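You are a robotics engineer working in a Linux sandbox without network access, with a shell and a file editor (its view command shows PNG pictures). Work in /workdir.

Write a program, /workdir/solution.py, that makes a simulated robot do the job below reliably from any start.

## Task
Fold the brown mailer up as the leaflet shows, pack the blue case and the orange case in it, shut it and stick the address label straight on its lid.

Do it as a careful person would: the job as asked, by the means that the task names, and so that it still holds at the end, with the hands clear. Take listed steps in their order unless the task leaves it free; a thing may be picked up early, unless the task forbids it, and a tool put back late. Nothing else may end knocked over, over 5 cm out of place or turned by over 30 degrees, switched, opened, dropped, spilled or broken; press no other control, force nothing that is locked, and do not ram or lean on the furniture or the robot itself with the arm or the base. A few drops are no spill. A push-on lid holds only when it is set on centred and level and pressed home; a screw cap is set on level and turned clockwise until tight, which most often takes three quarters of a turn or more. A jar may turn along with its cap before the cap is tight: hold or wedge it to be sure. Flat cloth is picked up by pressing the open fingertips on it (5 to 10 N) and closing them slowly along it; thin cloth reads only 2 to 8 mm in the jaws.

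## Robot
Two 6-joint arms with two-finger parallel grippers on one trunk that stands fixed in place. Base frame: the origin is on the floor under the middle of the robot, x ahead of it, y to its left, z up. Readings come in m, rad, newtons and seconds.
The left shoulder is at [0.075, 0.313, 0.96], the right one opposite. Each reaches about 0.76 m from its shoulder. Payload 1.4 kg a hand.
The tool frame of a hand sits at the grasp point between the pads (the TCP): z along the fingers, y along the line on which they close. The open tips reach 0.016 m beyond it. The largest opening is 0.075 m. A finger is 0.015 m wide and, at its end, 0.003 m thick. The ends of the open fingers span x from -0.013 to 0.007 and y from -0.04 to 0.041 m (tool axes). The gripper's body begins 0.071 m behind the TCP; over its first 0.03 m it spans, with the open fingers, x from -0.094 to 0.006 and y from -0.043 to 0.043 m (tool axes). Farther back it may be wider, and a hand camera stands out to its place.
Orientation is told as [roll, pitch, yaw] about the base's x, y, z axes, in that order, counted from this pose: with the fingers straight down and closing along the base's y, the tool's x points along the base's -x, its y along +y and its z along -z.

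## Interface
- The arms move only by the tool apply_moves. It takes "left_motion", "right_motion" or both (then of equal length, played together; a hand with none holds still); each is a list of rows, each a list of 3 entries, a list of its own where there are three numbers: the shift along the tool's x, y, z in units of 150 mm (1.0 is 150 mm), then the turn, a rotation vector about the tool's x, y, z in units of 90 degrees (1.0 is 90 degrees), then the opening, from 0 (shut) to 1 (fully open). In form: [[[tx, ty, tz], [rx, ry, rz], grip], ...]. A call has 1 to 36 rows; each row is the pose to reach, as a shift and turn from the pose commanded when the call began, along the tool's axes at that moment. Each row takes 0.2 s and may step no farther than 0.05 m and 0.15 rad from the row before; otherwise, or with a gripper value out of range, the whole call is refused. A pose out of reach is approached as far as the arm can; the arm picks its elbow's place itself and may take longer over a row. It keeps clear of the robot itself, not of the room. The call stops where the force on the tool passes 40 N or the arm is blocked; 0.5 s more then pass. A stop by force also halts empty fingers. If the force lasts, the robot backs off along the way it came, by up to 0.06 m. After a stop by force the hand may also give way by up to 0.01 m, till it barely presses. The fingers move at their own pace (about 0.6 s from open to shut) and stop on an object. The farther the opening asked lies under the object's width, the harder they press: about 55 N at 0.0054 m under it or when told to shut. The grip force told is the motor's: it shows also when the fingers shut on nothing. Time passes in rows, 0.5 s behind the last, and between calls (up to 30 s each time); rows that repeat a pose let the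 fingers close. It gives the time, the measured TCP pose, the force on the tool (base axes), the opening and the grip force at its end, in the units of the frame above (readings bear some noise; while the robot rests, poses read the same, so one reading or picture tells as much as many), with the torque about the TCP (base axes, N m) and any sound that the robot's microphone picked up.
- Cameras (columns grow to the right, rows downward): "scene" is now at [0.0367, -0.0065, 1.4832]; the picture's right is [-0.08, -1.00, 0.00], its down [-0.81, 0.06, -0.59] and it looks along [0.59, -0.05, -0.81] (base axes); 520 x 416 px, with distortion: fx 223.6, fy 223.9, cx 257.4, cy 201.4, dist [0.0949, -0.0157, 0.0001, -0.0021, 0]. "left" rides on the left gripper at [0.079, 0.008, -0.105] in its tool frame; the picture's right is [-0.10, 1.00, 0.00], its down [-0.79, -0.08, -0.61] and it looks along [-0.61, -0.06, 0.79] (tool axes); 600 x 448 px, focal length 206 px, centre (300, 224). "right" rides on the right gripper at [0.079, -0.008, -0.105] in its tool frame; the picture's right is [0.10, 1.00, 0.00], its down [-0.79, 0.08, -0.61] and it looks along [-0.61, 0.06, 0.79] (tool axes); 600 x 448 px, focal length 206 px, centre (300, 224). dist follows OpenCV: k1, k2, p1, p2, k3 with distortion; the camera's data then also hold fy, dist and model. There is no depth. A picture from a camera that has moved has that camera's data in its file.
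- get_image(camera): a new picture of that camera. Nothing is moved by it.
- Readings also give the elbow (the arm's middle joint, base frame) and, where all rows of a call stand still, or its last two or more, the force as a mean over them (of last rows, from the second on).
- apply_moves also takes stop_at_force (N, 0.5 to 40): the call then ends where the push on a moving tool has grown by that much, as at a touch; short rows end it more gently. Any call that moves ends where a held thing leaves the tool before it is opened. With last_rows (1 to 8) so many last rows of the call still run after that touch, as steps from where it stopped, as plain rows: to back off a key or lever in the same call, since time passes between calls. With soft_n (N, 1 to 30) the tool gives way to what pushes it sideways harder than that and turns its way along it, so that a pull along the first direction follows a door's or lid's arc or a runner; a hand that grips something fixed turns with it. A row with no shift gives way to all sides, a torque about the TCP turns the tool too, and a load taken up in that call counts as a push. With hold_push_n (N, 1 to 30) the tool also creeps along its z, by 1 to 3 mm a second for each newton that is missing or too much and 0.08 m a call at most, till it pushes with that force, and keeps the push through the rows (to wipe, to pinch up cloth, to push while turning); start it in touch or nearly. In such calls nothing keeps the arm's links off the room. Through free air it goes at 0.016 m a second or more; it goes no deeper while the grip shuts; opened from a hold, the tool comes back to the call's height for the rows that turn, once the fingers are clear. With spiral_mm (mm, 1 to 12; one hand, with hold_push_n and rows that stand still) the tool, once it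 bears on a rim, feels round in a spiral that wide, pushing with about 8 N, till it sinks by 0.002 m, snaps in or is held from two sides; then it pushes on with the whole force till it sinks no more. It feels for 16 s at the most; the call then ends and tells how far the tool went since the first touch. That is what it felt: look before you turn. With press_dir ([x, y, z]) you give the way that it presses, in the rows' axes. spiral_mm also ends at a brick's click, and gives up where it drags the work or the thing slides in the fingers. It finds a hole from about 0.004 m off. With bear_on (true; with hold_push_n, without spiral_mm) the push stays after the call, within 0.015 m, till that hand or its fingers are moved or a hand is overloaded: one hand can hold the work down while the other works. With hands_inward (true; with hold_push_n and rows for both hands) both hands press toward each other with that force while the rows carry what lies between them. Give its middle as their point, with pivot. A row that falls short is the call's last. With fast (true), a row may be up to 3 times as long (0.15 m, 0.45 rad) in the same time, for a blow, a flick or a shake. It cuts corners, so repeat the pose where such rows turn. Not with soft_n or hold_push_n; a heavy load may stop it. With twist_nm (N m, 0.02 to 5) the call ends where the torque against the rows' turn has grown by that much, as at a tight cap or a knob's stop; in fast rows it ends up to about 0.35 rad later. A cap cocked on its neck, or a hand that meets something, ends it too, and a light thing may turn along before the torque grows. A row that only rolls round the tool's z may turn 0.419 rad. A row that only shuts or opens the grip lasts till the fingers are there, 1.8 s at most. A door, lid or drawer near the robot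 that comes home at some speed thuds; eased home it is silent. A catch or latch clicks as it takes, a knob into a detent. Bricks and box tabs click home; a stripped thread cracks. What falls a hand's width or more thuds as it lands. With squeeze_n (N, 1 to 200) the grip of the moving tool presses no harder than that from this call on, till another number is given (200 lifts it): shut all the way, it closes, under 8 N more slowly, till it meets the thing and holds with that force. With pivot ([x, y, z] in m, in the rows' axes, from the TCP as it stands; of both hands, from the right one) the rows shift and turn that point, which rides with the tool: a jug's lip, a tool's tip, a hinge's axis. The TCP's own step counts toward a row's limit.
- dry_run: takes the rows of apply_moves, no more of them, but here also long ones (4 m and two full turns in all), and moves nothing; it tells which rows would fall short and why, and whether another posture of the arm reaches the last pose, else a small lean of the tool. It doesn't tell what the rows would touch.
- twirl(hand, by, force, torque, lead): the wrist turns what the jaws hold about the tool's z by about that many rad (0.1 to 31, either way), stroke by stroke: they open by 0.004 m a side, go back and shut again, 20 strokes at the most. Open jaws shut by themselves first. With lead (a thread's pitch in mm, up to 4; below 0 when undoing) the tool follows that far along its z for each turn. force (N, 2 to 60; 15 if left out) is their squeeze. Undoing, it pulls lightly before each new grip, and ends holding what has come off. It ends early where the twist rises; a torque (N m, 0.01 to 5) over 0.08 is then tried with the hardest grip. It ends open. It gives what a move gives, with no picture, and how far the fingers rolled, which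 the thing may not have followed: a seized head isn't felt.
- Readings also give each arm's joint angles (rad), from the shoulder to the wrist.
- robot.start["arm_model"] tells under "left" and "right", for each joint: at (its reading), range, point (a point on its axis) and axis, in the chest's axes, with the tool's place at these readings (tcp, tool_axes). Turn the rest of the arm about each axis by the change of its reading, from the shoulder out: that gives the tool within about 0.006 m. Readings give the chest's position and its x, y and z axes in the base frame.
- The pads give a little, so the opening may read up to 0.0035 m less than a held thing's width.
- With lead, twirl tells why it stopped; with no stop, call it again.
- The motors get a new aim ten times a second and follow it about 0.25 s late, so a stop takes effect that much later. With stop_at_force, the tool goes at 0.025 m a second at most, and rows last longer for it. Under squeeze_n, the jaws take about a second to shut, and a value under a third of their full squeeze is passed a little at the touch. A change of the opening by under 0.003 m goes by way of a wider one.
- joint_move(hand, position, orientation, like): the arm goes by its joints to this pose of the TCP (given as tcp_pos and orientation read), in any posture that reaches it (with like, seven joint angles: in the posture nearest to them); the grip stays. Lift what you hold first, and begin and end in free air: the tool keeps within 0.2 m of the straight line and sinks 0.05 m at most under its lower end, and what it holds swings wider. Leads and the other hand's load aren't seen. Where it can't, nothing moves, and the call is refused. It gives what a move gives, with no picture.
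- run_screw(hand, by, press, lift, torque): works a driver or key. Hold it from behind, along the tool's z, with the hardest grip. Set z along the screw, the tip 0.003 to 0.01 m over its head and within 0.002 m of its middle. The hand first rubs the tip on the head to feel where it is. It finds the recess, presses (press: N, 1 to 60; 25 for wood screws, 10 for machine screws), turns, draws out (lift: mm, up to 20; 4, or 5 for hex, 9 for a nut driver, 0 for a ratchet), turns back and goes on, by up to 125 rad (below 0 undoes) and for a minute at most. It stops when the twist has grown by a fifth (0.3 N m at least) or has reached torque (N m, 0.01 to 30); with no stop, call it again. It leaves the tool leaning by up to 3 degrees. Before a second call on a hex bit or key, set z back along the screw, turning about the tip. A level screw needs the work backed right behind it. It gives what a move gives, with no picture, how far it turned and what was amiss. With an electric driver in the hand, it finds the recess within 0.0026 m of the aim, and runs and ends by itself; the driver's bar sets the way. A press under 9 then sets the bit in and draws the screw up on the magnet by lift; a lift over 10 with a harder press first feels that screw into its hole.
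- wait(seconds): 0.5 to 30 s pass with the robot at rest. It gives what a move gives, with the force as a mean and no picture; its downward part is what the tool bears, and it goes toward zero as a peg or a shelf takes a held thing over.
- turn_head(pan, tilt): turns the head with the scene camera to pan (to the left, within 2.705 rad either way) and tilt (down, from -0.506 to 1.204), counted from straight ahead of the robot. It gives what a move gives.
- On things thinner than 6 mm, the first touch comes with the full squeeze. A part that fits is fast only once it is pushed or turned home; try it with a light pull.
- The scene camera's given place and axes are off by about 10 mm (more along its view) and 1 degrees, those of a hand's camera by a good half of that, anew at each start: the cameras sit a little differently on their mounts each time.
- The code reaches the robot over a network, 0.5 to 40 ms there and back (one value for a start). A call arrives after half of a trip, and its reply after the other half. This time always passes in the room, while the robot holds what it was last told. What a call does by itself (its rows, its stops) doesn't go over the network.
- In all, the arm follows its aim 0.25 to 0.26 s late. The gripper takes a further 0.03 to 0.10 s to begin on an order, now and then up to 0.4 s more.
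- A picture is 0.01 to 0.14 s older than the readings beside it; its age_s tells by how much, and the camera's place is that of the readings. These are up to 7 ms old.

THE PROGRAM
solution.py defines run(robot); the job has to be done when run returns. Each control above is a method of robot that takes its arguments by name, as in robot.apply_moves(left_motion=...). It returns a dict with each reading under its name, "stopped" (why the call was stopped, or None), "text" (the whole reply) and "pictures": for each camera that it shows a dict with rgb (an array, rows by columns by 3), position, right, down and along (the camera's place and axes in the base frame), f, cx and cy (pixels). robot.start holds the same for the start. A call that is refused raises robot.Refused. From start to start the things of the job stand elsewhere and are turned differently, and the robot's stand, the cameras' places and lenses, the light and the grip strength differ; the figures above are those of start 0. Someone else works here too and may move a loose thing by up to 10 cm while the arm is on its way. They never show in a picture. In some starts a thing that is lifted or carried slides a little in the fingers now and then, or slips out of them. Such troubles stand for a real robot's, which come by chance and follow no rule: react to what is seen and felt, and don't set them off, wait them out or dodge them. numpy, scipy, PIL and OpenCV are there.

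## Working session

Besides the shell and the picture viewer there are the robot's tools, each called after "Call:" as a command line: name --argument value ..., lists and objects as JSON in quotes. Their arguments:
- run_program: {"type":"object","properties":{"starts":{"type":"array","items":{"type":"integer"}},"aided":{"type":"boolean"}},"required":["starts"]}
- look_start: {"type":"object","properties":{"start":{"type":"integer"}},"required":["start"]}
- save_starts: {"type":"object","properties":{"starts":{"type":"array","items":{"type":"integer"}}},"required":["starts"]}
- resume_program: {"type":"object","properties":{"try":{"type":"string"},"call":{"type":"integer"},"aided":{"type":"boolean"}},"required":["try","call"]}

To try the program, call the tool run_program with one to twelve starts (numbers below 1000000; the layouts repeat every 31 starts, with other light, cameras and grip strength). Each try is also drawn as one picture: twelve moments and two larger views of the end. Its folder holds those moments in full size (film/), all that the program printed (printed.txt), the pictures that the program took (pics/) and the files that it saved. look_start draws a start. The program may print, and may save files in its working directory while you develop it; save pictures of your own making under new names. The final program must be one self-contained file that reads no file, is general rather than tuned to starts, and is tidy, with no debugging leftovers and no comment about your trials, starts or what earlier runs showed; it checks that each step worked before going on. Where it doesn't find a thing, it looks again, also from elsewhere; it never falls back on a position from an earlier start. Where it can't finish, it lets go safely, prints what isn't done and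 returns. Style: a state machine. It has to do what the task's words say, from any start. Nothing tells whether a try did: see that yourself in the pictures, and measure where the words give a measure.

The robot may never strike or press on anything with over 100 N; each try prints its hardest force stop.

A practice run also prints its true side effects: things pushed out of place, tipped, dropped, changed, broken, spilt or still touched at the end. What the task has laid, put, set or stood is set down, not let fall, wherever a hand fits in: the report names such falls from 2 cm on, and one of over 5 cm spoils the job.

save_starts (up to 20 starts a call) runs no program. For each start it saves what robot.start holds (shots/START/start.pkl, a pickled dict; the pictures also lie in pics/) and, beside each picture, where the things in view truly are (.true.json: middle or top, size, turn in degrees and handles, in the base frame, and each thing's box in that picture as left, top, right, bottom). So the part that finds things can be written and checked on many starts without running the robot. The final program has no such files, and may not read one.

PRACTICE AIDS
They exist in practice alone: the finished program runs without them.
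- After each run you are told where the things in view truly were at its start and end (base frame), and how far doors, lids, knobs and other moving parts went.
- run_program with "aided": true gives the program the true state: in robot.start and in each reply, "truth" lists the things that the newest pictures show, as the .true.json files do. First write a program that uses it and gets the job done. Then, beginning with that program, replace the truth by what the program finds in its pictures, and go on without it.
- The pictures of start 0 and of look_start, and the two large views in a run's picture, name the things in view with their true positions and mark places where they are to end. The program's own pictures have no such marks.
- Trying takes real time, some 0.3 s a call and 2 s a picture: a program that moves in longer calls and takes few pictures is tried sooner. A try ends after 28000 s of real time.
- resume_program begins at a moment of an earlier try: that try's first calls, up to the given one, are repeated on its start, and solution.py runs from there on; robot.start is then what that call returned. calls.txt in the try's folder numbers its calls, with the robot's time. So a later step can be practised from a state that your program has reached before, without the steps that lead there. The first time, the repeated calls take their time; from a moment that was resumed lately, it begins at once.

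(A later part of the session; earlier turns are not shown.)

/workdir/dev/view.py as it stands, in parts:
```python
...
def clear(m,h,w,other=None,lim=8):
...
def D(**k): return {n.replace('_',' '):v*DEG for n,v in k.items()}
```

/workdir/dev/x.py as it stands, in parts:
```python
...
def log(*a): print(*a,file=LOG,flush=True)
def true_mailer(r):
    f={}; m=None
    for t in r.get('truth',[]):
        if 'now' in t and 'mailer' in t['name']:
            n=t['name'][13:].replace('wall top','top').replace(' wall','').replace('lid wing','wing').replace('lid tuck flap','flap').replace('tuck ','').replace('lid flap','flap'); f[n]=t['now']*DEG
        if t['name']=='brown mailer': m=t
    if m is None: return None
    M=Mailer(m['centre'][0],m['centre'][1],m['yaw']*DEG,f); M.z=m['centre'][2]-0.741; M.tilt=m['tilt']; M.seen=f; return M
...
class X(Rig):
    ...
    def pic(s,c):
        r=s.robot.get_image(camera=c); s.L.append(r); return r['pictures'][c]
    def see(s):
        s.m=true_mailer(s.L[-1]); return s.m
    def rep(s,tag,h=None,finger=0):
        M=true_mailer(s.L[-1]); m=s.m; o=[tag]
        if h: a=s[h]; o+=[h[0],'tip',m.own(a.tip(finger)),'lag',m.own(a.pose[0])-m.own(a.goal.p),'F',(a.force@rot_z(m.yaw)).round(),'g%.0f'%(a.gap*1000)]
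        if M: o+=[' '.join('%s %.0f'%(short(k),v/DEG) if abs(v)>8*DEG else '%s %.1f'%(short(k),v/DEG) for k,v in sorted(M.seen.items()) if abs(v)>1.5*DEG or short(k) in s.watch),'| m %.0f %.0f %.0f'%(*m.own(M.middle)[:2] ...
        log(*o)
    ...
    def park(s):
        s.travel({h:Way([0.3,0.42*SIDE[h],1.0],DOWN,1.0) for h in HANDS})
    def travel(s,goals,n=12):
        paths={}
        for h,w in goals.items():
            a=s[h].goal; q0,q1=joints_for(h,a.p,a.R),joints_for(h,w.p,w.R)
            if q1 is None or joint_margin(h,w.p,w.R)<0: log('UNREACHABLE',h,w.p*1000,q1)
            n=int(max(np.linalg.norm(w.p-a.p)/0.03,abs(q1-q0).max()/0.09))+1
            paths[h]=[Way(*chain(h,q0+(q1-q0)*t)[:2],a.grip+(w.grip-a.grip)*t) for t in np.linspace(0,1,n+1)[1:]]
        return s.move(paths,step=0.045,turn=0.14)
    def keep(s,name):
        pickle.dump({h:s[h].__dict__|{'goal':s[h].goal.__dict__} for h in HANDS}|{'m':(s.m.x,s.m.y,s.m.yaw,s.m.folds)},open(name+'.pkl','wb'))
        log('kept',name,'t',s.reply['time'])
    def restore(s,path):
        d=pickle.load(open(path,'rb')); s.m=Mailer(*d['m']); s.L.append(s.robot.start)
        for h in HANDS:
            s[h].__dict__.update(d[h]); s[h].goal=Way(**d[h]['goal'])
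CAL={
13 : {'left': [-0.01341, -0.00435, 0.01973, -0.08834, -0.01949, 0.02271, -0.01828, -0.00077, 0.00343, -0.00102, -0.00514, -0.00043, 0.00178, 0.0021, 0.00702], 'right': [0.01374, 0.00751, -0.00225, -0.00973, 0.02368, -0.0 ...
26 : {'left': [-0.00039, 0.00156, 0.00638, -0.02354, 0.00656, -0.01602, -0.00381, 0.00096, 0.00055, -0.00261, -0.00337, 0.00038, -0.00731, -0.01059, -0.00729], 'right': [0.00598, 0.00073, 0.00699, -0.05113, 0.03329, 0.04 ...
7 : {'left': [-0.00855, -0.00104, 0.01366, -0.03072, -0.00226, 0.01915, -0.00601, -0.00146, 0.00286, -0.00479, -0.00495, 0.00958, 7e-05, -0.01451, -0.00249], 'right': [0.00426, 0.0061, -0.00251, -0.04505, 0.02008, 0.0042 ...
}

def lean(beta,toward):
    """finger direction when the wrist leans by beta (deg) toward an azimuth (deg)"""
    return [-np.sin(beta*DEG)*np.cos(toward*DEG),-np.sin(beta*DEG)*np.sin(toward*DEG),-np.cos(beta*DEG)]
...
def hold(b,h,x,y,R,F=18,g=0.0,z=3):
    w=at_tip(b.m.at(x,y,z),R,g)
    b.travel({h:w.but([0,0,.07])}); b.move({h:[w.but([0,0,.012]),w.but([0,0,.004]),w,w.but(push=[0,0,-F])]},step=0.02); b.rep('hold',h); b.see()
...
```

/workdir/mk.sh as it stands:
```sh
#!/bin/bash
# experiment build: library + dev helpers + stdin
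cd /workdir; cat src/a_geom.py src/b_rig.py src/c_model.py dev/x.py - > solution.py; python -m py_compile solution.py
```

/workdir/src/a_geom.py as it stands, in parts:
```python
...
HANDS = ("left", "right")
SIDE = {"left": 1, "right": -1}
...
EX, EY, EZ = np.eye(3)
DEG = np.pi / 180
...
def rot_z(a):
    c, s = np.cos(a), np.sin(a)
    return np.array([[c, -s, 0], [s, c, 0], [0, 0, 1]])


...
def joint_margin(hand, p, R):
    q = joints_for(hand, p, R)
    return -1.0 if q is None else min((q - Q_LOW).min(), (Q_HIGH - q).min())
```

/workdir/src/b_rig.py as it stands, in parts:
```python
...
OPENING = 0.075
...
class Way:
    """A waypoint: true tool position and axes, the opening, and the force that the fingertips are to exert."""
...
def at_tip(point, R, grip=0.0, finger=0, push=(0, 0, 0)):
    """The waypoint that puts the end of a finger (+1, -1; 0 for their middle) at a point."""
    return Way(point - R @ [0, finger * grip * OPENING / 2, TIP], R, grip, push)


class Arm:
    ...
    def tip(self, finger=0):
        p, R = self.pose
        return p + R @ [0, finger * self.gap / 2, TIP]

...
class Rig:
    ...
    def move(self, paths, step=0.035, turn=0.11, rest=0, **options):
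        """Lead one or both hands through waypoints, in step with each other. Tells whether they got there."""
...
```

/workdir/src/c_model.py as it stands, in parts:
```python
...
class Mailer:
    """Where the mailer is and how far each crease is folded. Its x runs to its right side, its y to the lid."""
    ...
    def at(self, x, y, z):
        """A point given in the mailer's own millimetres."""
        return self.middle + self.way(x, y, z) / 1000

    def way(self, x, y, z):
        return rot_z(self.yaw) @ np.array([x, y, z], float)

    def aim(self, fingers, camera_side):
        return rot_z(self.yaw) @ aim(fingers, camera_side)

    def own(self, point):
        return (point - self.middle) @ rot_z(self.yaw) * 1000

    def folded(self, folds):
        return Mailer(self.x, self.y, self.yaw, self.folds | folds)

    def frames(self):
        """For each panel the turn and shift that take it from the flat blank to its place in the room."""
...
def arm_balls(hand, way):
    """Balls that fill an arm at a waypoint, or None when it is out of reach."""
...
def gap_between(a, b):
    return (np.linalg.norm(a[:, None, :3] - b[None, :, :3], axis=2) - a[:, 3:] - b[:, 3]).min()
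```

```bash
cd /workdir && ./mk.sh <<'E'
def run(robot):
    b=X(robot); b.restore('/workdir/runs/025_start13/yaw0.pkl'); m=b.m
    hold(b,'left',-30,10,m.aim(lean(35,100),[-1,0,0]),25); m=b.m; b.watch=('front',)
    h='right'
    def W(th,r,off=0,N=0,down=0,x=-35,T=0):
        t=th*DEG
        return at_tip(m.at(x,-49.4-r*np.cos(t)-off*np.sin(t),1.5+r*np.sin(t)-off*np.cos(t)),R,g,f,push=m.way(0,N*np.cos(t)+T*np.sin(t),T*np.cos(t)-N*np.sin(t)-down))
    mv=lambda *w,**k: b.move({h:list(w)},**k)
    for name,N,B,g,f in (('pad',3,5,.6,-1),('pad',8,5,.6,-1),('pad',14,5,.6,-1),('pad',8,20,.6,-1),('shut',8,5,0,0)):
        R=m.aim(lean(B,-90),[-1,0,0]); r0=54 if f else 57
        b.travel({h:W(0,r0+10,-30)})
        mv(W(0,r0+10,-6),W(0,r0+10,0,down=2),W(0,r0,0,N=2,down=4),W(0,r0,0,N=N,down=4),step=0.01); o=[]
        p0=m.own(b[h].tip(f)); log(name,N,B,'in',p0)
        for th in (0,3,6,9,12,15,19,23,28):
            mv(W(th,r0,1,N=N,T=0.09*min(th,7+0.5*(th-7)))); M=true_mailer(b.L[-1]); p=M.own(b[h].tip(f)); F=b[h].force@rot_z(m.yaw)
            o.append('%d: %.1f° y%.1f z%.1f F%.0f'%(th,M.folds['front']/DEG,p[1],p[2],F[1]))
            if p[1]>p0[1]+12: break
        log('    ',' | '.join(o[:5])); log('    ',' | '.join(o[5:]))
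        mv(W(th,r0+14),W(0,r0+14,-20)); b.rep('   released',h,f); m=b.see()
E
```

```text
(no output)
```

Call:
resume_program --try "runs/025_start13" --call 13 --aided true

```text
start 13: the program ran to its end; ended at 75 s after 44 calls; force stops 1, the hardest at 40 N; side effects: pin mailer is still touched; picture: runs/026_start13/film.png
truly, at the start (base frame, m): brown mailer middle [0.431, -0.007, 0.741], turned -88.0 degrees; blue case middle [0.578, 0.268, 0.748], turned 11.0 degrees; brown mailer inside top [0.435, -0.006, 0.743], turned -88.0 degrees; orange case middle [0.593, 0.175, 0.748], turned 90.0 degrees; address label middle [0.512, -0.339, 0.815], turned -79.0 degrees; brown mailer right front ear middle [0.359, -0.11, 0.741], turned to -0.0 degrees (shut 90.0, open 0.0); brown mailer right outer wall middle [0.434, -0.118, 0.741], turned to -0.0 degrees (shut 90.0, open 0.0); brown mailer front wall middle [0.354, -0.009, 0.741], turned to 0.0 degrees (shut 90.0, open 0.0); brown mailer right wall top middle [0.435, -0.148, 0.741], turned to -0.0 degrees (shut 90.0, open 0.0); brown mailer left front ear middle [0.352, 0.092, 0.741], turned to -0.0 degrees (shut 90.0, open 0.0); brown mailer right inner wall middle [0.436, -0.178, 0.741], turned to -0.0 degrees (shut 90.0, open 0.0); brown mailer left inner wall middle [0.426, 0.165, 0.741], turned to -0.0 degrees (shut 90.0, open 0.0); brown mailer left wall top middle [0.427, 0.135, 0.741], turned to -0.0 degrees (shut 90.0, open 0.0); brown mailer left outer wall middle [0.428, 0.104, 0.741], turned to -0.0 degrees (shut 90.0, open 0.0); brown mailer right back ear middle [0.51, -0.106, 0.741], turned to 0.0 degrees (shut 90.0, open 0.0); brown mailer back wall middle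 [0.508, -0.004, 0.741], turned to -0.0 degrees (shut 90.0, open 0.0)
truly, at the end (base frame, m): brown mailer middle [0.492, 0.063, 0.741], turned -22.0 degrees; blue case middle [0.593, 0.336, 0.748], turned -22.0 degrees; brown mailer inside top [0.494, 0.067, 0.743], turned -22.0 degrees; orange case middle [0.471, 0.308, 0.748], turned 66.0 degrees; address label middle [0.512, -0.339, 0.815], turned -79.0 degrees; brown mailer left outer wall middle [0.389, 0.104, 0.742], turned to 0.0 degrees (shut 90.0, open 0.0); brown mailer front wall middle [0.464, -0.008, 0.742], turned to 0.3 degrees (shut 90.0, open 0.0); brown mailer back wall middle [0.521, 0.135, 0.741], turned to -0.0 degrees (shut 90.0, open 0.0); brown mailer left front ear middle [0.37, 0.031, 0.742], turned to 0.6 degrees (shut 90.0, open 0.0); brown mailer left back ear middle [0.426, 0.171, 0.742], turned to 0.5 degrees (shut 90.0, open 0.0); brown mailer left wall top middle [0.36, 0.116, 0.742], turned to 0.1 degrees (shut 90.0, open 0.0); brown mailer left inner wall middle [0.332, 0.127, 0.742], turned to 0.0 degrees (shut 90.0, open 0.0); brown mailer right outer wall middle [0.595, 0.022, 0.742], turned to 0.0 degrees (shut 90.0, open 0.0); brown mailer right front ear middle [0.558, -0.044, 0.742], turned to 0.6 degrees (shut 90.0, open 0.0); brown mailer lid middle [0.549, 0.205, 0.742], turned to 0.2 degrees (shut 90.0, open 0.0); brown mailer right back ear middle [0.614, 0.096, 0.742], turned to 0.5 degrees (shut 90.0, open 0.0)
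truly, parts that move: brown mailer right front ear turns from 90 (shut) to 0 (open) degrees: -0 at the start, -0 to 0.7 on the way, 0.6 at the end; brown mailer right outer wall turns from 90 (shut) to 0 (open) degrees: -0 at the start, -0 to 0.2 on the way, 0 at the end; brown mailer front wall turns from 90 (shut) to 0 (open) degrees: 0 at the start, 0 to 13.4 on the way, 0.3 at the end; brown mailer right wall top turns from 90 (shut) to 0 (open) degrees: -0 at the start, -0 to -0 on the way, 0 at the end; brown mailer left front ear turns from 90 (shut) to 0 (open) degrees: -0 at the start, -0 to 0.6 on the way, 0.6 at the end; brown mailer right inner wall turns from 90 (shut) to 0 (open) degrees: -0 at the start, -0 to -0 on the way, -0 at the end; brown mailer left inner wall turns from 90 (shut) to 0 (open) degrees: -0 at the start, -0 to -0 on the way, 0 at the end; brown mailer left wall top turns from 90 (shut) to 0 (open) degrees: -0 at the start, -0 to 0.1 on the way, 0.1 at the end
```

```bash
cd /workdir && ./l
```

```text
hold l tip [-34.7  11.1  -0.4] lag [-4.5  0.9 -3.2] F [-0. -0. 26.] g0  | m 0 0 0 
pad 3 5 in [ -38.9 -108.8    1.1]
     0: 0.5° y-103.6 z2.9 F-1 | 3: 1.4° y-103.8 z3.5 F-4 | 6: 2.3° y-103.6 z4.8 F-3 | 9: 1.1° y-90.5 z12.2 F-1
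     
   released r tip [ -35.4 -117.9   20.9] lag [-0.4 -0.6 -0.7] F [-0.  1. -1.] g45 front 1.1 | m -0 1 0 
pad 8 5 in [ -36.2 -101.6    2. ]
     0: 3.2° y-101.9 z5.0 F-10 | 3: 3.0° y-101.7 z5.2 F-5 | 6: 3.1° y-101.9 z5.2 F-7 | 9: 3.6° y-101.5 z6.0 F-9 | 12: 4.7° y-101.8 z7.1 F-7
     15: 6.7° y-101.4 z9.3 F-7 | 19: 10.0° y-101.3 z11.9 F-9 | 23: 10.2° y-100.7 z12.5 F-6 | 28: 13.4° y-100.5 z15.0 F-7
   released r tip [ -35.  -116.5   21.4] lag [-0.2  0.8 -0.1] F [ 2.  2. -0.] g45 front 0.0 | m 1 0 0 
   >> stopped in row 7 (left hand): the force on the tool passed its limit at 40 N (the readings are from after the stop); the commanded pose is now the measured one
pad 14 5 in [ -35.7 -107.7    3.5]
     0: 0.0° y-22.4 z34.3 F-4
     
   released r tip [ -32.4 -111.6   23. ] lag [2.7 5.3 2. ] F [ 1.  3. -1.] g45 front 0.0 | m 0 7 0 
pad 8 20 in [-26.  -55.7  22.4]
     0: 0.0° y-46.5 z28.6 F-0 | 3: 0.0° y-46.6 z30.1 F1 | 6: 0.0° y-46.3 z33.5 F0 | 9: 0.0° y-46.9 z35.5 F1 | 12: 0.0° y-46.4 z38.0 F0
     15: 0.0° y-49.3 z37.4 F1 | 19: 0.0° y-50.5 z39.3 F-2 | 23: 0.0° y-50.5 z40.6 F1 | 28: 0.0° y-51.5 z42.8 F-2
   released r tip [ -36.  -111.9   20.6] lag [-0.8  4.9 -0.6] F [-0.  0.  0.] g45 front 0.0 | m 0 0 0 
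shut 8 5 in [-34.9 -96.1   2.4]
     0: 4.2° y-104.3 z7.0 F-5 | 3: 4.8° y-103.9 z8.2 F-4 | 6: 5.2° y-103.6 z9.0 F-4 | 9: 0.3° y-76.9 z19.6 F1
     
   released r tip [ -34.7 -115.7   20.8] lag [ 0.3  4.3 -0.8] F [1. 1. 0.] g0 front 0.3 | m 2 19 1 
```

```bash
cd /workdir && ./mk.sh <<'E'
def run(robot):
    b=X(robot,CAL[13]); b.park(); robot.turn_head(pan=0,tilt=1.0); b.pic('scene'); m=b.see()
    b.pic('right'); log(list(true_mailer(b.L[-1]).seen) if true_mailer(b.L[-1]) else None)
    hold(b,'left',-20,-40,m.aim(lean(35,200),[0,-1,0]),18); m=b.m; b.watch=('rfe','front')
    h='right'; g=.6; f=-1
    def W(th,r,B,off=0,N=0,down=0,y=-72,T=0):
        t=th*DEG
        return at_tip(m.at(80+r*np.cos(t)+off*np.sin(t),y,1.5+r*np.sin(t)-off*np.cos(t)),m.aim(lean(B,0),[0,-1,0]),g,f,push=m.way(-N*np.cos(t)-T*np.sin(t),0,T*np.cos(t)-N*np.sin(t)-down))
    mv=lambda *w,**k: b.move({h:list(w)},**k)
    b.travel({h:W(0,54,8,-40)}); b.pic('right'); b.keep('ear')
    for N,B,top in ((5,8,16),(5,8,22),(5,8,30),(5,8,42)):
        mv(W(0,54,B,-6),W(0,54,B,0,down=2),W(0,44,B,0,N=2,down=3),W(0,44,B,0,N=N,down=3),step=0.01); o=[]
        p0=m.own(b[h].tip(f)); log(N,B,'in',p0)
        for th in (top//2,top,top):
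            mv(W(th,44,B,1,N=N,T=0.05*min(th,12+0.5*(th-12)))); M=true_mailer(b.L[-1]); p=M.own(b[h].tip(f)); F=b[h].force@rot_z(m.yaw)
            o.append('%d: %.1f° (%.1f) x%.1f z%.1f F%.0f'%(th,M.folds['right front ear']/DEG,M.folds['front']/DEG,p[0],p[2],F[0]))
        log('    ',' | '.join(o))
        mv(W(th/2,44,B,1,N=N-1),W(th/2,56,B),W(0,56,B,-20)); b.rep('   released',h,f); m=b.see()
E
```

```text
(no output)
```

Call:
run_program --starts '[13]' --aided true

```text
start 13: the program ran to its end; ended at 33 s after 28 calls; force stops 0; side effects: pin mailer is still touched; picture: runs/027_start13/film.png
truly, at the start (base frame, m): brown mailer middle [0.431, -0.007, 0.741], turned -88.0 degrees; blue case middle [0.578, 0.268, 0.748], turned 11.0 degrees; brown mailer inside top [0.435, -0.006, 0.743], turned -88.0 degrees; orange case middle [0.593, 0.175, 0.748], turned 90.0 degrees; address label middle [0.512, -0.339, 0.815], turned -79.0 degrees; brown mailer right front ear middle [0.359, -0.11, 0.741], turned to -0.0 degrees (shut 90.0, open 0.0); brown mailer right outer wall middle [0.434, -0.118, 0.741], turned to -0.0 degrees (shut 90.0, open 0.0); brown mailer front wall middle [0.354, -0.009, 0.741], turned to 0.0 degrees (shut 90.0, open 0.0); brown mailer right wall top middle [0.435, -0.148, 0.741], turned to -0.0 degrees (shut 90.0, open 0.0); brown mailer left front ear middle [0.352, 0.092, 0.741], turned to -0.0 degrees (shut 90.0, open 0.0); brown mailer right inner wall middle [0.436, -0.178, 0.741], turned to -0.0 degrees (shut 90.0, open 0.0); brown mailer left inner wall middle [0.426, 0.165, 0.741], turned to -0.0 degrees (shut 90.0, open 0.0); brown mailer left wall top middle [0.427, 0.135, 0.741],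 turned to -0.0 degrees (shut 90.0, open 0.0); brown mailer left outer wall middle [0.428, 0.104, 0.741], turned to -0.0 degrees (shut 90.0, open 0.0); brown mailer right back ear middle [0.51, -0.106, 0.741], turned to 0.0 degrees (shut 90.0, open 0.0); brown mailer back wall middle [0.508, -0.004, 0.741], turned to -0.0 degrees (shut 90.0, open 0.0)
truly, at the end (base frame, m): brown mailer middle [0.431, -0.006, 0.742], turned -88.0 degrees; blue case middle [0.578, 0.268, 0.748], turned 11.0 degrees; brown mailer inside top [0.435, -0.006, 0.743], turned -88.0 degrees; orange case middle [0.593, 0.175, 0.748], turned 90.0 degrees; address label middle [0.512, -0.339, 0.815], turned -79.0 degrees; brown mailer right front ear middle [0.359, -0.108, 0.751], turned to 25.7 degrees (shut 90.0, open 0.0); brown mailer front wall middle [0.355, -0.009, 0.741], turned to 0.1 degrees (shut 90.0, open 0.0); brown mailer left front ear middle [0.353, 0.093, 0.742], turned to 0.0 degrees (shut 90.0, open 0.0); brown mailer right outer wall middle [0.435, -0.117, 0.742], turned to 0.0 degrees (shut 90.0, open 0.0); brown mailer right wall top middle [0.435, -0.148, 0.742], turned to -0.0 degrees (shut 90.0, open 0.0); brown mailer left outer wall middle [0.428, 0.105, 0.742], turned to 0.0 degrees (shut 90.0, open 0.0); brown mailer right inner wall middle [0.436, -0.178, 0.742], turned to -0.0 degrees (shut 90.0, open 0.0); brown mailer left wall top middle [0.427, 0.135, 0.742], turned to -0.0 degrees (shut 90.0, open 0.0); brown mailer back wall middle [0.508, -0.004, 0.742], turned to -0.0 degrees (shut 90.0, open 0.0); brown mailer left back ear middle [0.504, 0.097, 0.742], turned to -0.0 degrees (shut 90.0, open 0.0); brown mailer left inner wall middle [0.426, 0.165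, 0.742], turned to -0.0 degrees (shut 90.0, open 0.0)
truly, parts that move: brown mailer right front ear turns from 90 (shut) to 0 (open) degrees: -0 at the start, -0 to 55.7 on the way, 25.7 at the end; brown mailer right outer wall turns from 90 (shut) to 0 (open) degrees: -0 at the start, -0 to -0 on the way, 0 at the end; brown mailer front wall turns from 90 (shut) to 0 (open) degrees: 0 at the start, 0 to 0.3 on the way, 0.1 at the end; brown mailer right wall top turns from 90 (shut) to 0 (open) degrees: -0 at the start, -0 to -0 on the way, -0 at the end; brown mailer left front ear turns from 90 (shut) to 0 (open) degrees: -0 at the start, -0 to -0 on the way, 0 at the end; brown mailer right inner wall turns from 90 (shut) to 0 (open) degrees: -0 at the start, -0 to -0 on the way, -0 at the end; brown mailer left inner wall turns from 90 (shut) to 0 (open) degrees: -0 at the start, -0 to -0 on the way, -0 at the end; brown mailer left wall top turns from 90 (shut) to 0 (open) degrees: -0 at the start, -0 to -0 on the way, -0 at the end
```

```bash
cd /workdir && ./l
```

```text
['right inner', 'left inner', 'right top', 'left top']
hold l tip [-22.5 -44.9   0.5] lag [-2.2 -4.8 -2.3] F [-3. -2. 22.] g0  | m 0 0 0 
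kept ear t 13.8
5 8 in [122.7 -74.3   1.4]
     8: 3.9° (0.3) x122.4 z5.3 F5 | 16: 12.1° (0.3) x121.6 z11.8 F4 | 16: 12.2° (0.3) x121.6 z11.6 F5
   released r tip [138.4 -73.3  20.9] lag [ 2.1 -1.2 -0.8] F [ 1. -0. -1.] g45 front 0.3 rfe -0.0 | m 0 0 0 
5 8 in [122.6 -71.9   1.2]
     11: 6.2° (0.2) x122.1 z7.0 F5 | 22: 17.6° (0.2) x120.3 z15.8 F4 | 22: 17.6° (0.2) x120.3 z15.7 F5
   released r tip [136.4 -72.4  20.4] lag [ 0.4 -0.4 -1.3] F [ 1. -1.  0.] g45 front 0.2 rfe 3.6 | m 0 0 0 
5 8 in [122.1 -72.6   1.3]
     15: 14.7° (0.1) x120.7 z10.9 F6 | 30: 30.3° (0.1) x117.9 z22.1 F5 | 30: 30.3° (0.1) x117.9 z22.0 F4
   released r tip [137.5 -73.4  19.8] lag [ 1.2 -1.4 -1.8] F [ 0. -1.  1.] g45 front 0.1 rfe 11 | m -1 0 0 
5 8 in [121.6 -72.5   1.4]
     21: 32.5° (0.1) x115.9 z17.8 F5 | 42: 55.0° (0.1) x104.7 z29.6 F3 | 42: 55.7° (0.1) x104.3 z29.6 F1
   released r tip [137.2 -74.2  22.2] lag [ 1.2 -2.2  0.6] F [ 0. -1. -0.] g45 front 0.1 rfe 26 | m 0 0 0 
```

```bash
cd /workdir && python - <<'E'
s=open('dev/x.py').read()
s=s.replace("        log(*o)\n","        B=[arm_balls(k,Way(*s[k].pose,s[k].gap/OPENING)) for k in HANDS]\n        if all(x is not None for x in B) and gap_between(*B)<0.02: o.append('HANDS %.0f'%(gap_between(*B)*1000))\n        log(*o)\n")
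open('dev/x.py','w').write(s)
E
./mk.sh <<'E'
def run(robot):
    b=X(robot); b.restore('/workdir/runs/025_start13/yaw0.pkl'); m=b.m
    hold(b,'left',-30,35,m.aim(lean(40,110),[-1,0,0]),22); m=b.m; b.watch=('front',)
    h='right'; g=.6; f=-1
    def W(th,r,B,off=0,N=0,down=0,x=-35,T=0,up=0):
        t=th*DEG
        return at_tip(m.at(x,-49.4-r*np.cos(t)-off*np.sin(t),1.5+r*np.sin(t)-off*np.cos(t)+up),m.aim(lean(B,-90),[-1,0,0]),g,f,push=m.way(0,N*np.cos(t)+T*np.sin(t),T*np.cos(t)-N*np.sin(t)-down))
    mv=lambda *w,**k: b.move({h:list(w)},**k)
    b.travel({h:W(0,64,8,-30)})
    for N,B,top in ((10,8,19),(10,8,21),(6,20,35),(4,30,50)):
        mv(W(0,64,B,-6),W(0,64,B,0,down=2),W(0,54,B,0,N=2,down=3),W(0,54,B,0,N=N,down=4),step=0.01); o=[]
        p0=m.own(b[h].tip(f)); log(N,B,'in',p0); up=0; now=0
        for k in range(8):
            th=min(top,now+(8 if N>8 else 20))
            mv(W(th,54,B,1,N=N,T=0.09*min(th,12+0.5*(th-12)),up=up)); M=true_mailer(b.L[-1]); p=m.own(b[h].tip(f)); F=b[h].force@rot_z(m.yaw)
            now=np.arctan2(p[2]-p0[2],-49.4-p[1])/DEG; up+=0.6*(th-now)
            o.append('%d: %.1f°~%.1f y%.1f z%.1f F%.0f'%(th,M.folds['front']/DEG,now,p[1],p[2],F[1]))
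            if now>top-1.5 or np.hypot(p[2],-49.4-p[1])<42: break
        log('    ',' | '.join(o[:4])); log('    ',' | '.join(o[4:]))
        mv(W(th,54,B,1,N=N,T=1.5,up=up),rest=6); b.rep('   held',h,f)
        mv(W(th/2,54,B,1,N=N*.7),W(th/2,54,B,1),W(th/2,66,B),W(0,66,B,-20)); b.rep('   released',h,f); m=b.see()
E
```

```text
(no output)
```

Call:
resume_program --try "runs/025_start13" --call 13 --aided true

```text
start 13: the program ran to its end; ended at 65 s after 27 calls; force stops 0; side effects: pin mailer is still touched; picture: runs/028_start13/film.png
truly, at the start (base frame, m): brown mailer middle [0.431, -0.007, 0.741], turned -88.0 degrees; blue case middle [0.578, 0.268, 0.748], turned 11.0 degrees; brown mailer inside top [0.435, -0.006, 0.743], turned -88.0 degrees; orange case middle [0.593, 0.175, 0.748], turned 90.0 degrees; address label middle [0.512, -0.339, 0.815], turned -79.0 degrees; brown mailer right front ear middle [0.359, -0.11, 0.741], turned to -0.0 degrees (shut 90.0, open 0.0); brown mailer right outer wall middle [0.434, -0.118, 0.741], turned to -0.0 degrees (shut 90.0, open 0.0); brown mailer front wall middle [0.354, -0.009, 0.741], turned to 0.0 degrees (shut 90.0, open 0.0); brown mailer right wall top middle [0.435, -0.148, 0.741], turned to -0.0 degrees (shut 90.0, open 0.0); brown mailer left front ear middle [0.352, 0.092, 0.741], turned to -0.0 degrees (shut 90.0, open 0.0); brown mailer right inner wall middle [0.436, -0.178, 0.741], turned to -0.0 degrees (shut 90.0, open 0.0); brown mailer left inner wall middle [0.426, 0.165, 0.741], turned to -0.0 degrees (shut 90.0, open 0.0); brown mailer left wall top middle [0.427, 0.135, 0.741], turned to -0.0 degrees (shut 90.0, open 0.0); brown mailer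 left outer wall middle [0.428, 0.104, 0.741], turned to -0.0 degrees (shut 90.0, open 0.0); brown mailer right back ear middle [0.51, -0.106, 0.741], turned to 0.0 degrees (shut 90.0, open 0.0); brown mailer back wall middle [0.508, -0.004, 0.741], turned to -0.0 degrees (shut 90.0, open 0.0)
truly, at the end (base frame, m): brown mailer middle [0.48, 0.04, 0.741], turned -23.0 degrees; blue case middle [0.581, 0.315, 0.748], turned -14.0 degrees; brown mailer inside top [0.481, 0.044, 0.743], turned -23.0 degrees; orange case middle [0.472, 0.297, 0.748], turned 56.0 degrees; address label middle [0.512, -0.339, 0.815], turned -79.0 degrees; brown mailer back wall middle [0.509, 0.112, 0.742], turned to 0.3 degrees (shut 90.0, open 0.0); brown mailer front wall middle [0.45, -0.03, 0.742], turned to -0.0 degrees (shut 90.0, open 0.0); brown mailer left back ear middle [0.415, 0.149, 0.742], turned to 0.4 degrees (shut 90.0, open 0.0); brown mailer left front ear middle [0.357, 0.009, 0.742], turned to 0.7 degrees (shut 90.0, open 0.0); brown mailer left outer wall middle [0.377, 0.083, 0.742], turned to 0.4 degrees (shut 90.0, open 0.0); brown mailer lid middle [0.538, 0.181, 0.742], turned to -0.0 degrees (shut 90.0, open 0.0); brown mailer left wall top middle [0.349, 0.095, 0.742], turned to 0.0 degrees (shut 90.0, open 0.0); brown mailer left lid wing middle [0.454, 0.217, 0.742], turned to 0.2 degrees (shut 90.0, open 0.0); brown mailer right back ear middle [0.602, 0.071, 0.742], turned to 0.5 degrees (shut 90.0, open 0.0); brown mailer left inner wall middle [0.321, 0.106, 0.742], turned to 0.0 degrees (shut 90.0, open 0.0); brown mailer right front ear middle [0.544, -0.068, 0.742], turned to 0.6 degrees (shut 90.0, open 0.0)
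truly, parts that move: brown mailer right front ear turns from 90 (shut) to 0 (open) degrees: -0 at the start, -0 to 0.7 on the way, 0.6 at the end; brown mailer right outer wall turns from 90 (shut) to 0 (open) degrees: -0 at the start, -0 to 0.1 on the way, 0.1 at the end; brown mailer front wall turns from 90 (shut) to 0 (open) degrees: 0 at the start, 0 to 13.6 on the way, -0 at the end; brown mailer right wall top turns from 90 (shut) to 0 (open) degrees: -0 at the start, -0 to -0 on the way, -0 at the end; brown mailer left front ear turns from 90 (shut) to 0 (open) degrees: -0 at the start, -0 to 0.8 on the way, 0.7 at the end; brown mailer right inner wall turns from 90 (shut) to 0 (open) degrees: -0 at the start, -0 to -0 on the way, -0 at the end; brown mailer left inner wall turns from 90 (shut) to 0 (open) degrees: -0 at the start, -0 to -0 on the way, 0 at the end; brown mailer left wall top turns from 90 (shut) to 0 (open) degrees: -0 at the start, -0 to 0.1 on the way, 0 at the end
```

```bash
cd /workdir && ./l
```

```text
hold l tip [-33.9  34.3   0.2] lag [-3.6 -0.8 -2.6] F [-2. -0. 24.] g0  | m 0 0 0 
10 8 in [ -37.4 -100.7    2.5]
     8: 3.0°~4.3 y-99.8 z6.2 F-8 | 12: 8.1°~9.3 y-100.0 z10.8 F-7 | 17: -0.0°~24.7 y-81.8 z17.4 F-1
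     
   held r tip [-25.  -32.7  33. ] lag [ 8.7 63.4 20.9] F [ 1.  1. -0.] g45 front -0.0 | m -0 1 0 
   released r tip [ -34.3 -115.4   22. ] lag [ 0.6 -0.1  0.5] F [ 3.  2. -1.] g45 front -0.0 | m -0 1 0 
10 8 in [ -35.8 -101.     2.4]
     8: 2.2°~3.1 y-101.0 z5.2 F-9 | 11: 6.5°~7.4 y-100.5 z9.0 F-8 | 15: 10.8°~11.9 y-100.1 z13.1 F-7 | 19: 12.8°~15.4 y-99.5 z16.2 F-8
     21: 13.6°~18.4 y-99.1 z19.0 F-11 | 21: 0.0°~104.4 y-37.7 z48.0 F3
   held r tip [-23.3 -31.9   5.2] lag [10.5 63.4 27.9] F [ 1. -1.  4.] g45 front 0.0 | m 1 0 0 
   released r tip [ -34.6 -116.    21.4] lag [ 0.3 -0.6 -0.1] F [-0.  1.  0.] g45 front 0.0 | m 1 0 0 
6 20 in [-30.  -80.7   8.4]
     20: -0.0°~58.3 y-64.2 z32.4 F-1
     
   held r tip [-28.5 -62.1  12.8] lag [ 5.6 35.  18.6] F [-0. -1.  2.] g45 front -0.0 | m 0 0 0 
   released r tip [ -35.6 -116.1   20.4] lag [-0.6 -0.8 -1.1] F [-0.  1. -1.] g45 front -0.0 | m 0 0 0 
4 30 in [ -35.7 -102.4    4.2]
     20: -0.0°~46.4 y-77.7 z33.9 F1 | 50: -0.0°~70.7 y-61.9 z40.0 F-2
     
   held r tip [-34.8 -73.4  16.3] lag [-0.4 10.4  2.7] F [-1. -1.  1.] g45 front -0.0 | m 0 0 0 
   released r tip [ -35.9 -115.5   22.1] lag [-0.9 -0.1  0.5] F [ 0.  0. -0.] g45 front -0.0 | m 0 0 0 
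```

```bash
cd /workdir && cat >> dev/x.py <<'E'
def ear_way(m,h,wall,th,ph,r,psi,gam,g,off=0,y=74,N=0,T=0,down=0):
    """outer pad's end at r along the ear (off below its middle plane); tool plane at psi"""
    s=-SIDE[h]; k=1 if wall=='back' else -1; ear='%s %s ear'%(h,wall)
    Re,t=m.folded({wall:th*DEG,ear:ph*DEG}).frames()[ear]; Rp=m.folded({wall:th*DEG,ear:psi*DEG}).frames()[ear][0]
    c,n=np.cos(gam*DEG),np.sin(gam*DEG); R=Rp@aim([-s*c,-k*n,0],[s*n,-k*c,0]); f=-np.sign(R[:,1]@Rp[:,2])
    w=at_tip(Re@(np.array([s*(80+r),k*y,1.5-off])/1000)+t,R,g,f,push=Re@[-s*N,0,T]-down*EZ); w.f=f; return w
E
cat >> dev/view.py <<'E'
_x=open('/workdir/dev/x.py').read(); exec(_x[_x.index('def lean'):])
def keepout(h,w):
    B=arm_balls(h,w)
    if B is None: return ''
    B=B[B[:,2]-B[:,3]<0.87]; d=(B[:,0]-B[:,3]).min()-0.16
    return ' KEEPOUT %.0f'%(d*1000) if d<0.01 else ''
E
python - <<'E'
import sys; sys.path.insert(0,'/workdir/dev')
from view import *
for X,Y,yaw in ((0.43,0.03,-45),):
  m=Mailer(X,Y,yaw*DEG); hold=at_tip(m.at(172,0,3),m.aim(lean(15,-60),[0,-1,0]),1.0); print('holder',clear(m,'right',hold))
  for wall in ('front','back'):
    for th,ph,r,psi,gam,g in ((0,0,44,82,0,.6),(0,5,40,60,0,.6),(0,60,18,60,36,.04),(20,60,18,60,36,.04),(45,45,18,45,36,.04),(70,15,18,15,36,.04),(88,-3,18,-3,36,.04),(120,-3,18,-3,36,.04),(148,-3,18,-3,36,.04)):
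        w=ear_way(m,'left',wall,th,ph,r,psi,gam,g,1.5,y=78); mm=m.folded({wall:th*DEG,'left %s ear'%wall:ph*DEG})
        print(wall,th,ph,clear(mm,'left',w,hold),keepout('left',w),'|',clear(mm,'right',hold)[8:])
    m=m.folded({wall:87*DEG})
E
```

```text
holder jm -0.14, right outer:tip 4, right top:tip 6
front 0 0 jm 0.64, front:tip 3, left front ear:tip -0, other 103  | , right outer:tip 4, right top:tip 6
front 0 5 jm 0.51, left front ear:fing11 -2, other 162  | , right outer:tip 4, right top:tip 6
front 0 60 jm 0.75, left front ear:fing11 -0, other 126  KEEPOUT -36 | , right outer:tip 4, right top:tip 6
front 20 60 jm 0.80, left front ear:fing6 -0, other 104  | , right outer:tip 4, right top:tip 6
front 45 45 jm 0.53, left front ear:fing6 -0, other 162  | , right outer:tip 4, right top:tip 6
front 70 15 jm 0.30, left front ear:fing6 -0, other 206  | , right outer:tip 4, right top:tip 6
front 88 -3 jm 0.27, left front ear:fing11 -0, other 212  | , right outer:tip 4, right top:tip 6
front 120 -3 jm 0.37, left front ear:fing11 -0, other 222  | , right outer:tip 4, right top:tip 6
front 148 -3 jm 0.51, left front ear:tip -0, table:cam 3, other 223  | , right outer:tip 4, right top:tip 6
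back 0 0 jm 1.02, back:tip 3, left back ear:tip -0, other 195  | , right outer:tip 4, right top:tip 6
back 0 5 jm 0.79, left back ear:fing11 -2, other 213  | , right outer:tip 4, right top:tip 6
back 0 60 jm 0.75, left back ear:fing6 -0, other 222  | , right outer:tip 4, right top:tip 6
back 20 60 jm 1.02, left back ear:fing11 -0, other 216  | , right outer:tip 4, right top:tip 6
back 45 45 jm 0.76, left back ear:fing11 -0, left wing:fing-60 4, other 216  | , right outer:tip 4, right top:tip 6
back 70 15 jm 0.49, left back ear:fing11 -0, left wing:fing-44 -9, other 223  | , right outer:tip 4, right top:tip 6
back 88 -3 jm 0.44, left back ear:tip -0, left wing:fing-44 -2, other 224  | , right outer:tip 4, right top:tip 6
back 120 -3 jm 0.29, left back ear:fing6 -0, left wing:fing-44 -2, other 223  | , right outer:tip 4, right top:tip 6, right wing:fing-60 6
back 148 -3 jm -0.12, left front ear:fing-44 -3, left back ear:tip -0, left wing:fing-44 -2, table:cam 3, other 224  KEEPOUT -35 | , right outer:tip 4, right top:tip 6
```

```bash
cd /workdir && cat >> dev/view.py <<'E'
def keep_d(h,w):
    B=arm_balls(h,w)
    if B is None: return -999
    B=B[B[:,2]-B[:,3]<0.87]; return ((B[:,0]-B[:,3]).min()-0.16)*1000 if len(B) else 999
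E
python - <<'E'
import sys; sys.path.insert(0,'/workdir/dev')
from view import *
gam=34
path=((0,0,44,82,0,.6),(0,5,40,60,0,.6),(0,60,20,60,gam,.04),(20,60,20,60,gam,.04),(45,45,20,45,gam,.04),(70,15,20,15,gam,.04),(88,-3,20,-3,gam,.04),(120,-3,20,-3,gam,.04),(148,-3,20,-3,gam,.04))
for wall in('front','back'):
  print(wall,'(joint margin x100 / keep-out mm) for X=.38 .42 .46 .50')
  for Y in (-0.02,0.06,0.14):
    for yaw in (-30,-45,-60,-75,-90):
        o=[]
        for X in (.38,.42,.46,.50):
            m=Mailer(X,Y,yaw*DEG); W=[ear_way(m,'left',wall,*p,1.5,y=72) for p in path]
            o.append('%4.0f/%4.0f'%(100*min(joint_margin('left',w.p,w.R) for w in W),min(keep_d('left',w) for w in W)))
        print('  ',Y,yaw,'  '.join(o))
m=Mailer(.46,.05,-60*DEG,D(front=87))
for gam,r,y in ((34,20,72),(34,24,70),(32,22,70),(30,22,68)):
    print(gam,r,y,[clear(m.folded({'back':th*DEG,'left back ear':ph*DEG}),'left',ear_way(m,'left','back',th,ph,r,ph,gam,.04,1.5,y=y)).split(', ',1)[-1].replace('left ','') for th,ph in((70,15),(88,-3),(148,-3))])
E
```

```text
front (joint margin x100 / keep-out mm) for X=.38 .42 .46 .50
   -0.02 -30  -35/ -61   -16/ -21     2/  19    18/  59
   -0.02 -45   -2/ -81    19/ -41    37/  -1    54/  39
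   -0.02 -60   21/ -83    33/ -43    28/  -3    20/  37
   -0.02 -75    4/ -66    -6/ -26   -15/  14   -21/  54
   -0.02 -90  -45/ -32   -54/   8  -100/-999  -100/-999
   0.06 -30  -51/ -61   -22/ -21     0/  19    19/  59
   0.06 -45    2/ -81    13/ -41    27/  -1    41/  39
   0.06 -60    3/ -83    17/ -43     7/  -3    -0/  37
   0.06 -75  -26/ -66   -35/ -26   -41/  14   -46/  54
   0.06 -90  -82/ -32   -86/   8  -100/-999  -100/-999
   0.14 -30  -20/ -61     1/ -21    14/  19    28/  59
   0.14 -45  -16/ -81    -1/ -41    15/  -1    19/  39
   0.14 -60   -9/ -83   -18/ -43   -24/  -3   -28/  37
   0.14 -75  -75/ -66   -75/ -26   -76/  14   -76/  54
   0.14 -90  -92/ -32   -95/   8  -100/-999  -100/-999
back (joint margin x100 / keep-out mm) for X=.38 .42 .46 .50
   -0.02 -30   21/ -73    33/ -42    46/ -15    45/  17
   -0.02 -45   -2/ -68    -0/ -37     5/  -5    14/  27
   -0.02 -60  -35/ -51   -22/ -18    -8/  18  -100/-999
   -0.02 -75  -34/ -18  -100/-999  -100/-999  -100/-999
   -0.02 -90 -100/-999  -100/-999  -100/-999  -100/-999
   0.06 -30    3/ -81     6/ -52     6/ -21    12/  12
   0.06 -45  -55/ -81   -42/ -50   -27/ -16   -11/  20
   0.06 -60  -76/ -66   -50/ -30   -27/   8  -100/-999
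   0.06 -75  -47/ -27  -100/-999  -100/-999  -100/-999
   0.06 -90 -100/-999  -100/-999  -100/-999  -100/-999
   0.14 -30  -60/ -96   -52/ -67   -36/ -34   -20/   1
   0.14 -45 -114/-101   -81/ -65   -53/ -27   -29/  12
   0.14 -60  -92/ -76   -57/ -36  -100/-999  -100/-999
   0.14 -75  -20/ -21  -100/-999  -100/-999  -100/-999
   0.14 -90 -100/-999  -100/-999  -100/-999  -100/-999
34 20 72 ['back ear:fing6 -0, wing:fing-44 -7', 'back ear:fing-8 -0, wing:fing-44 -2, table:cam 2', 'front ear:fing-44 0, back ear:fing0 -0, outer:tip 6, wing:fing-44 -2, table:cam -3']
34 24 70 ['back ear:fing0 -0, wing:fing-60 -3', 'back ear:fing0 -0, wing:fing-44 -0, table:cam 0', 'front ear:fing-44 2, back ear:tip -0, outer:tip 5, wing:fing-44 -0, table:cam -4']
32 22 70 ['back ear:tip -0, wing:fing-44 -2', 'back ear:fing-8 -0, wing:fing-44 0, table:cam -5', 'front ear:fing-44 3, back ear:tip -0, outer:tip 5, inner:body 7, wing:fing-44 0, table:cam -7']
30 22 68 ['back ear:fing6 -0, wing:fing-44 1, table:cam 2', 'back ear:tip -0, wing:fing-44 2, table:cam -13', 'front ear:fing-44 5, back ear:fing0 -0, outer:tip 4, inner:body 5, wing:fing-44 2, table:cam -11']
```

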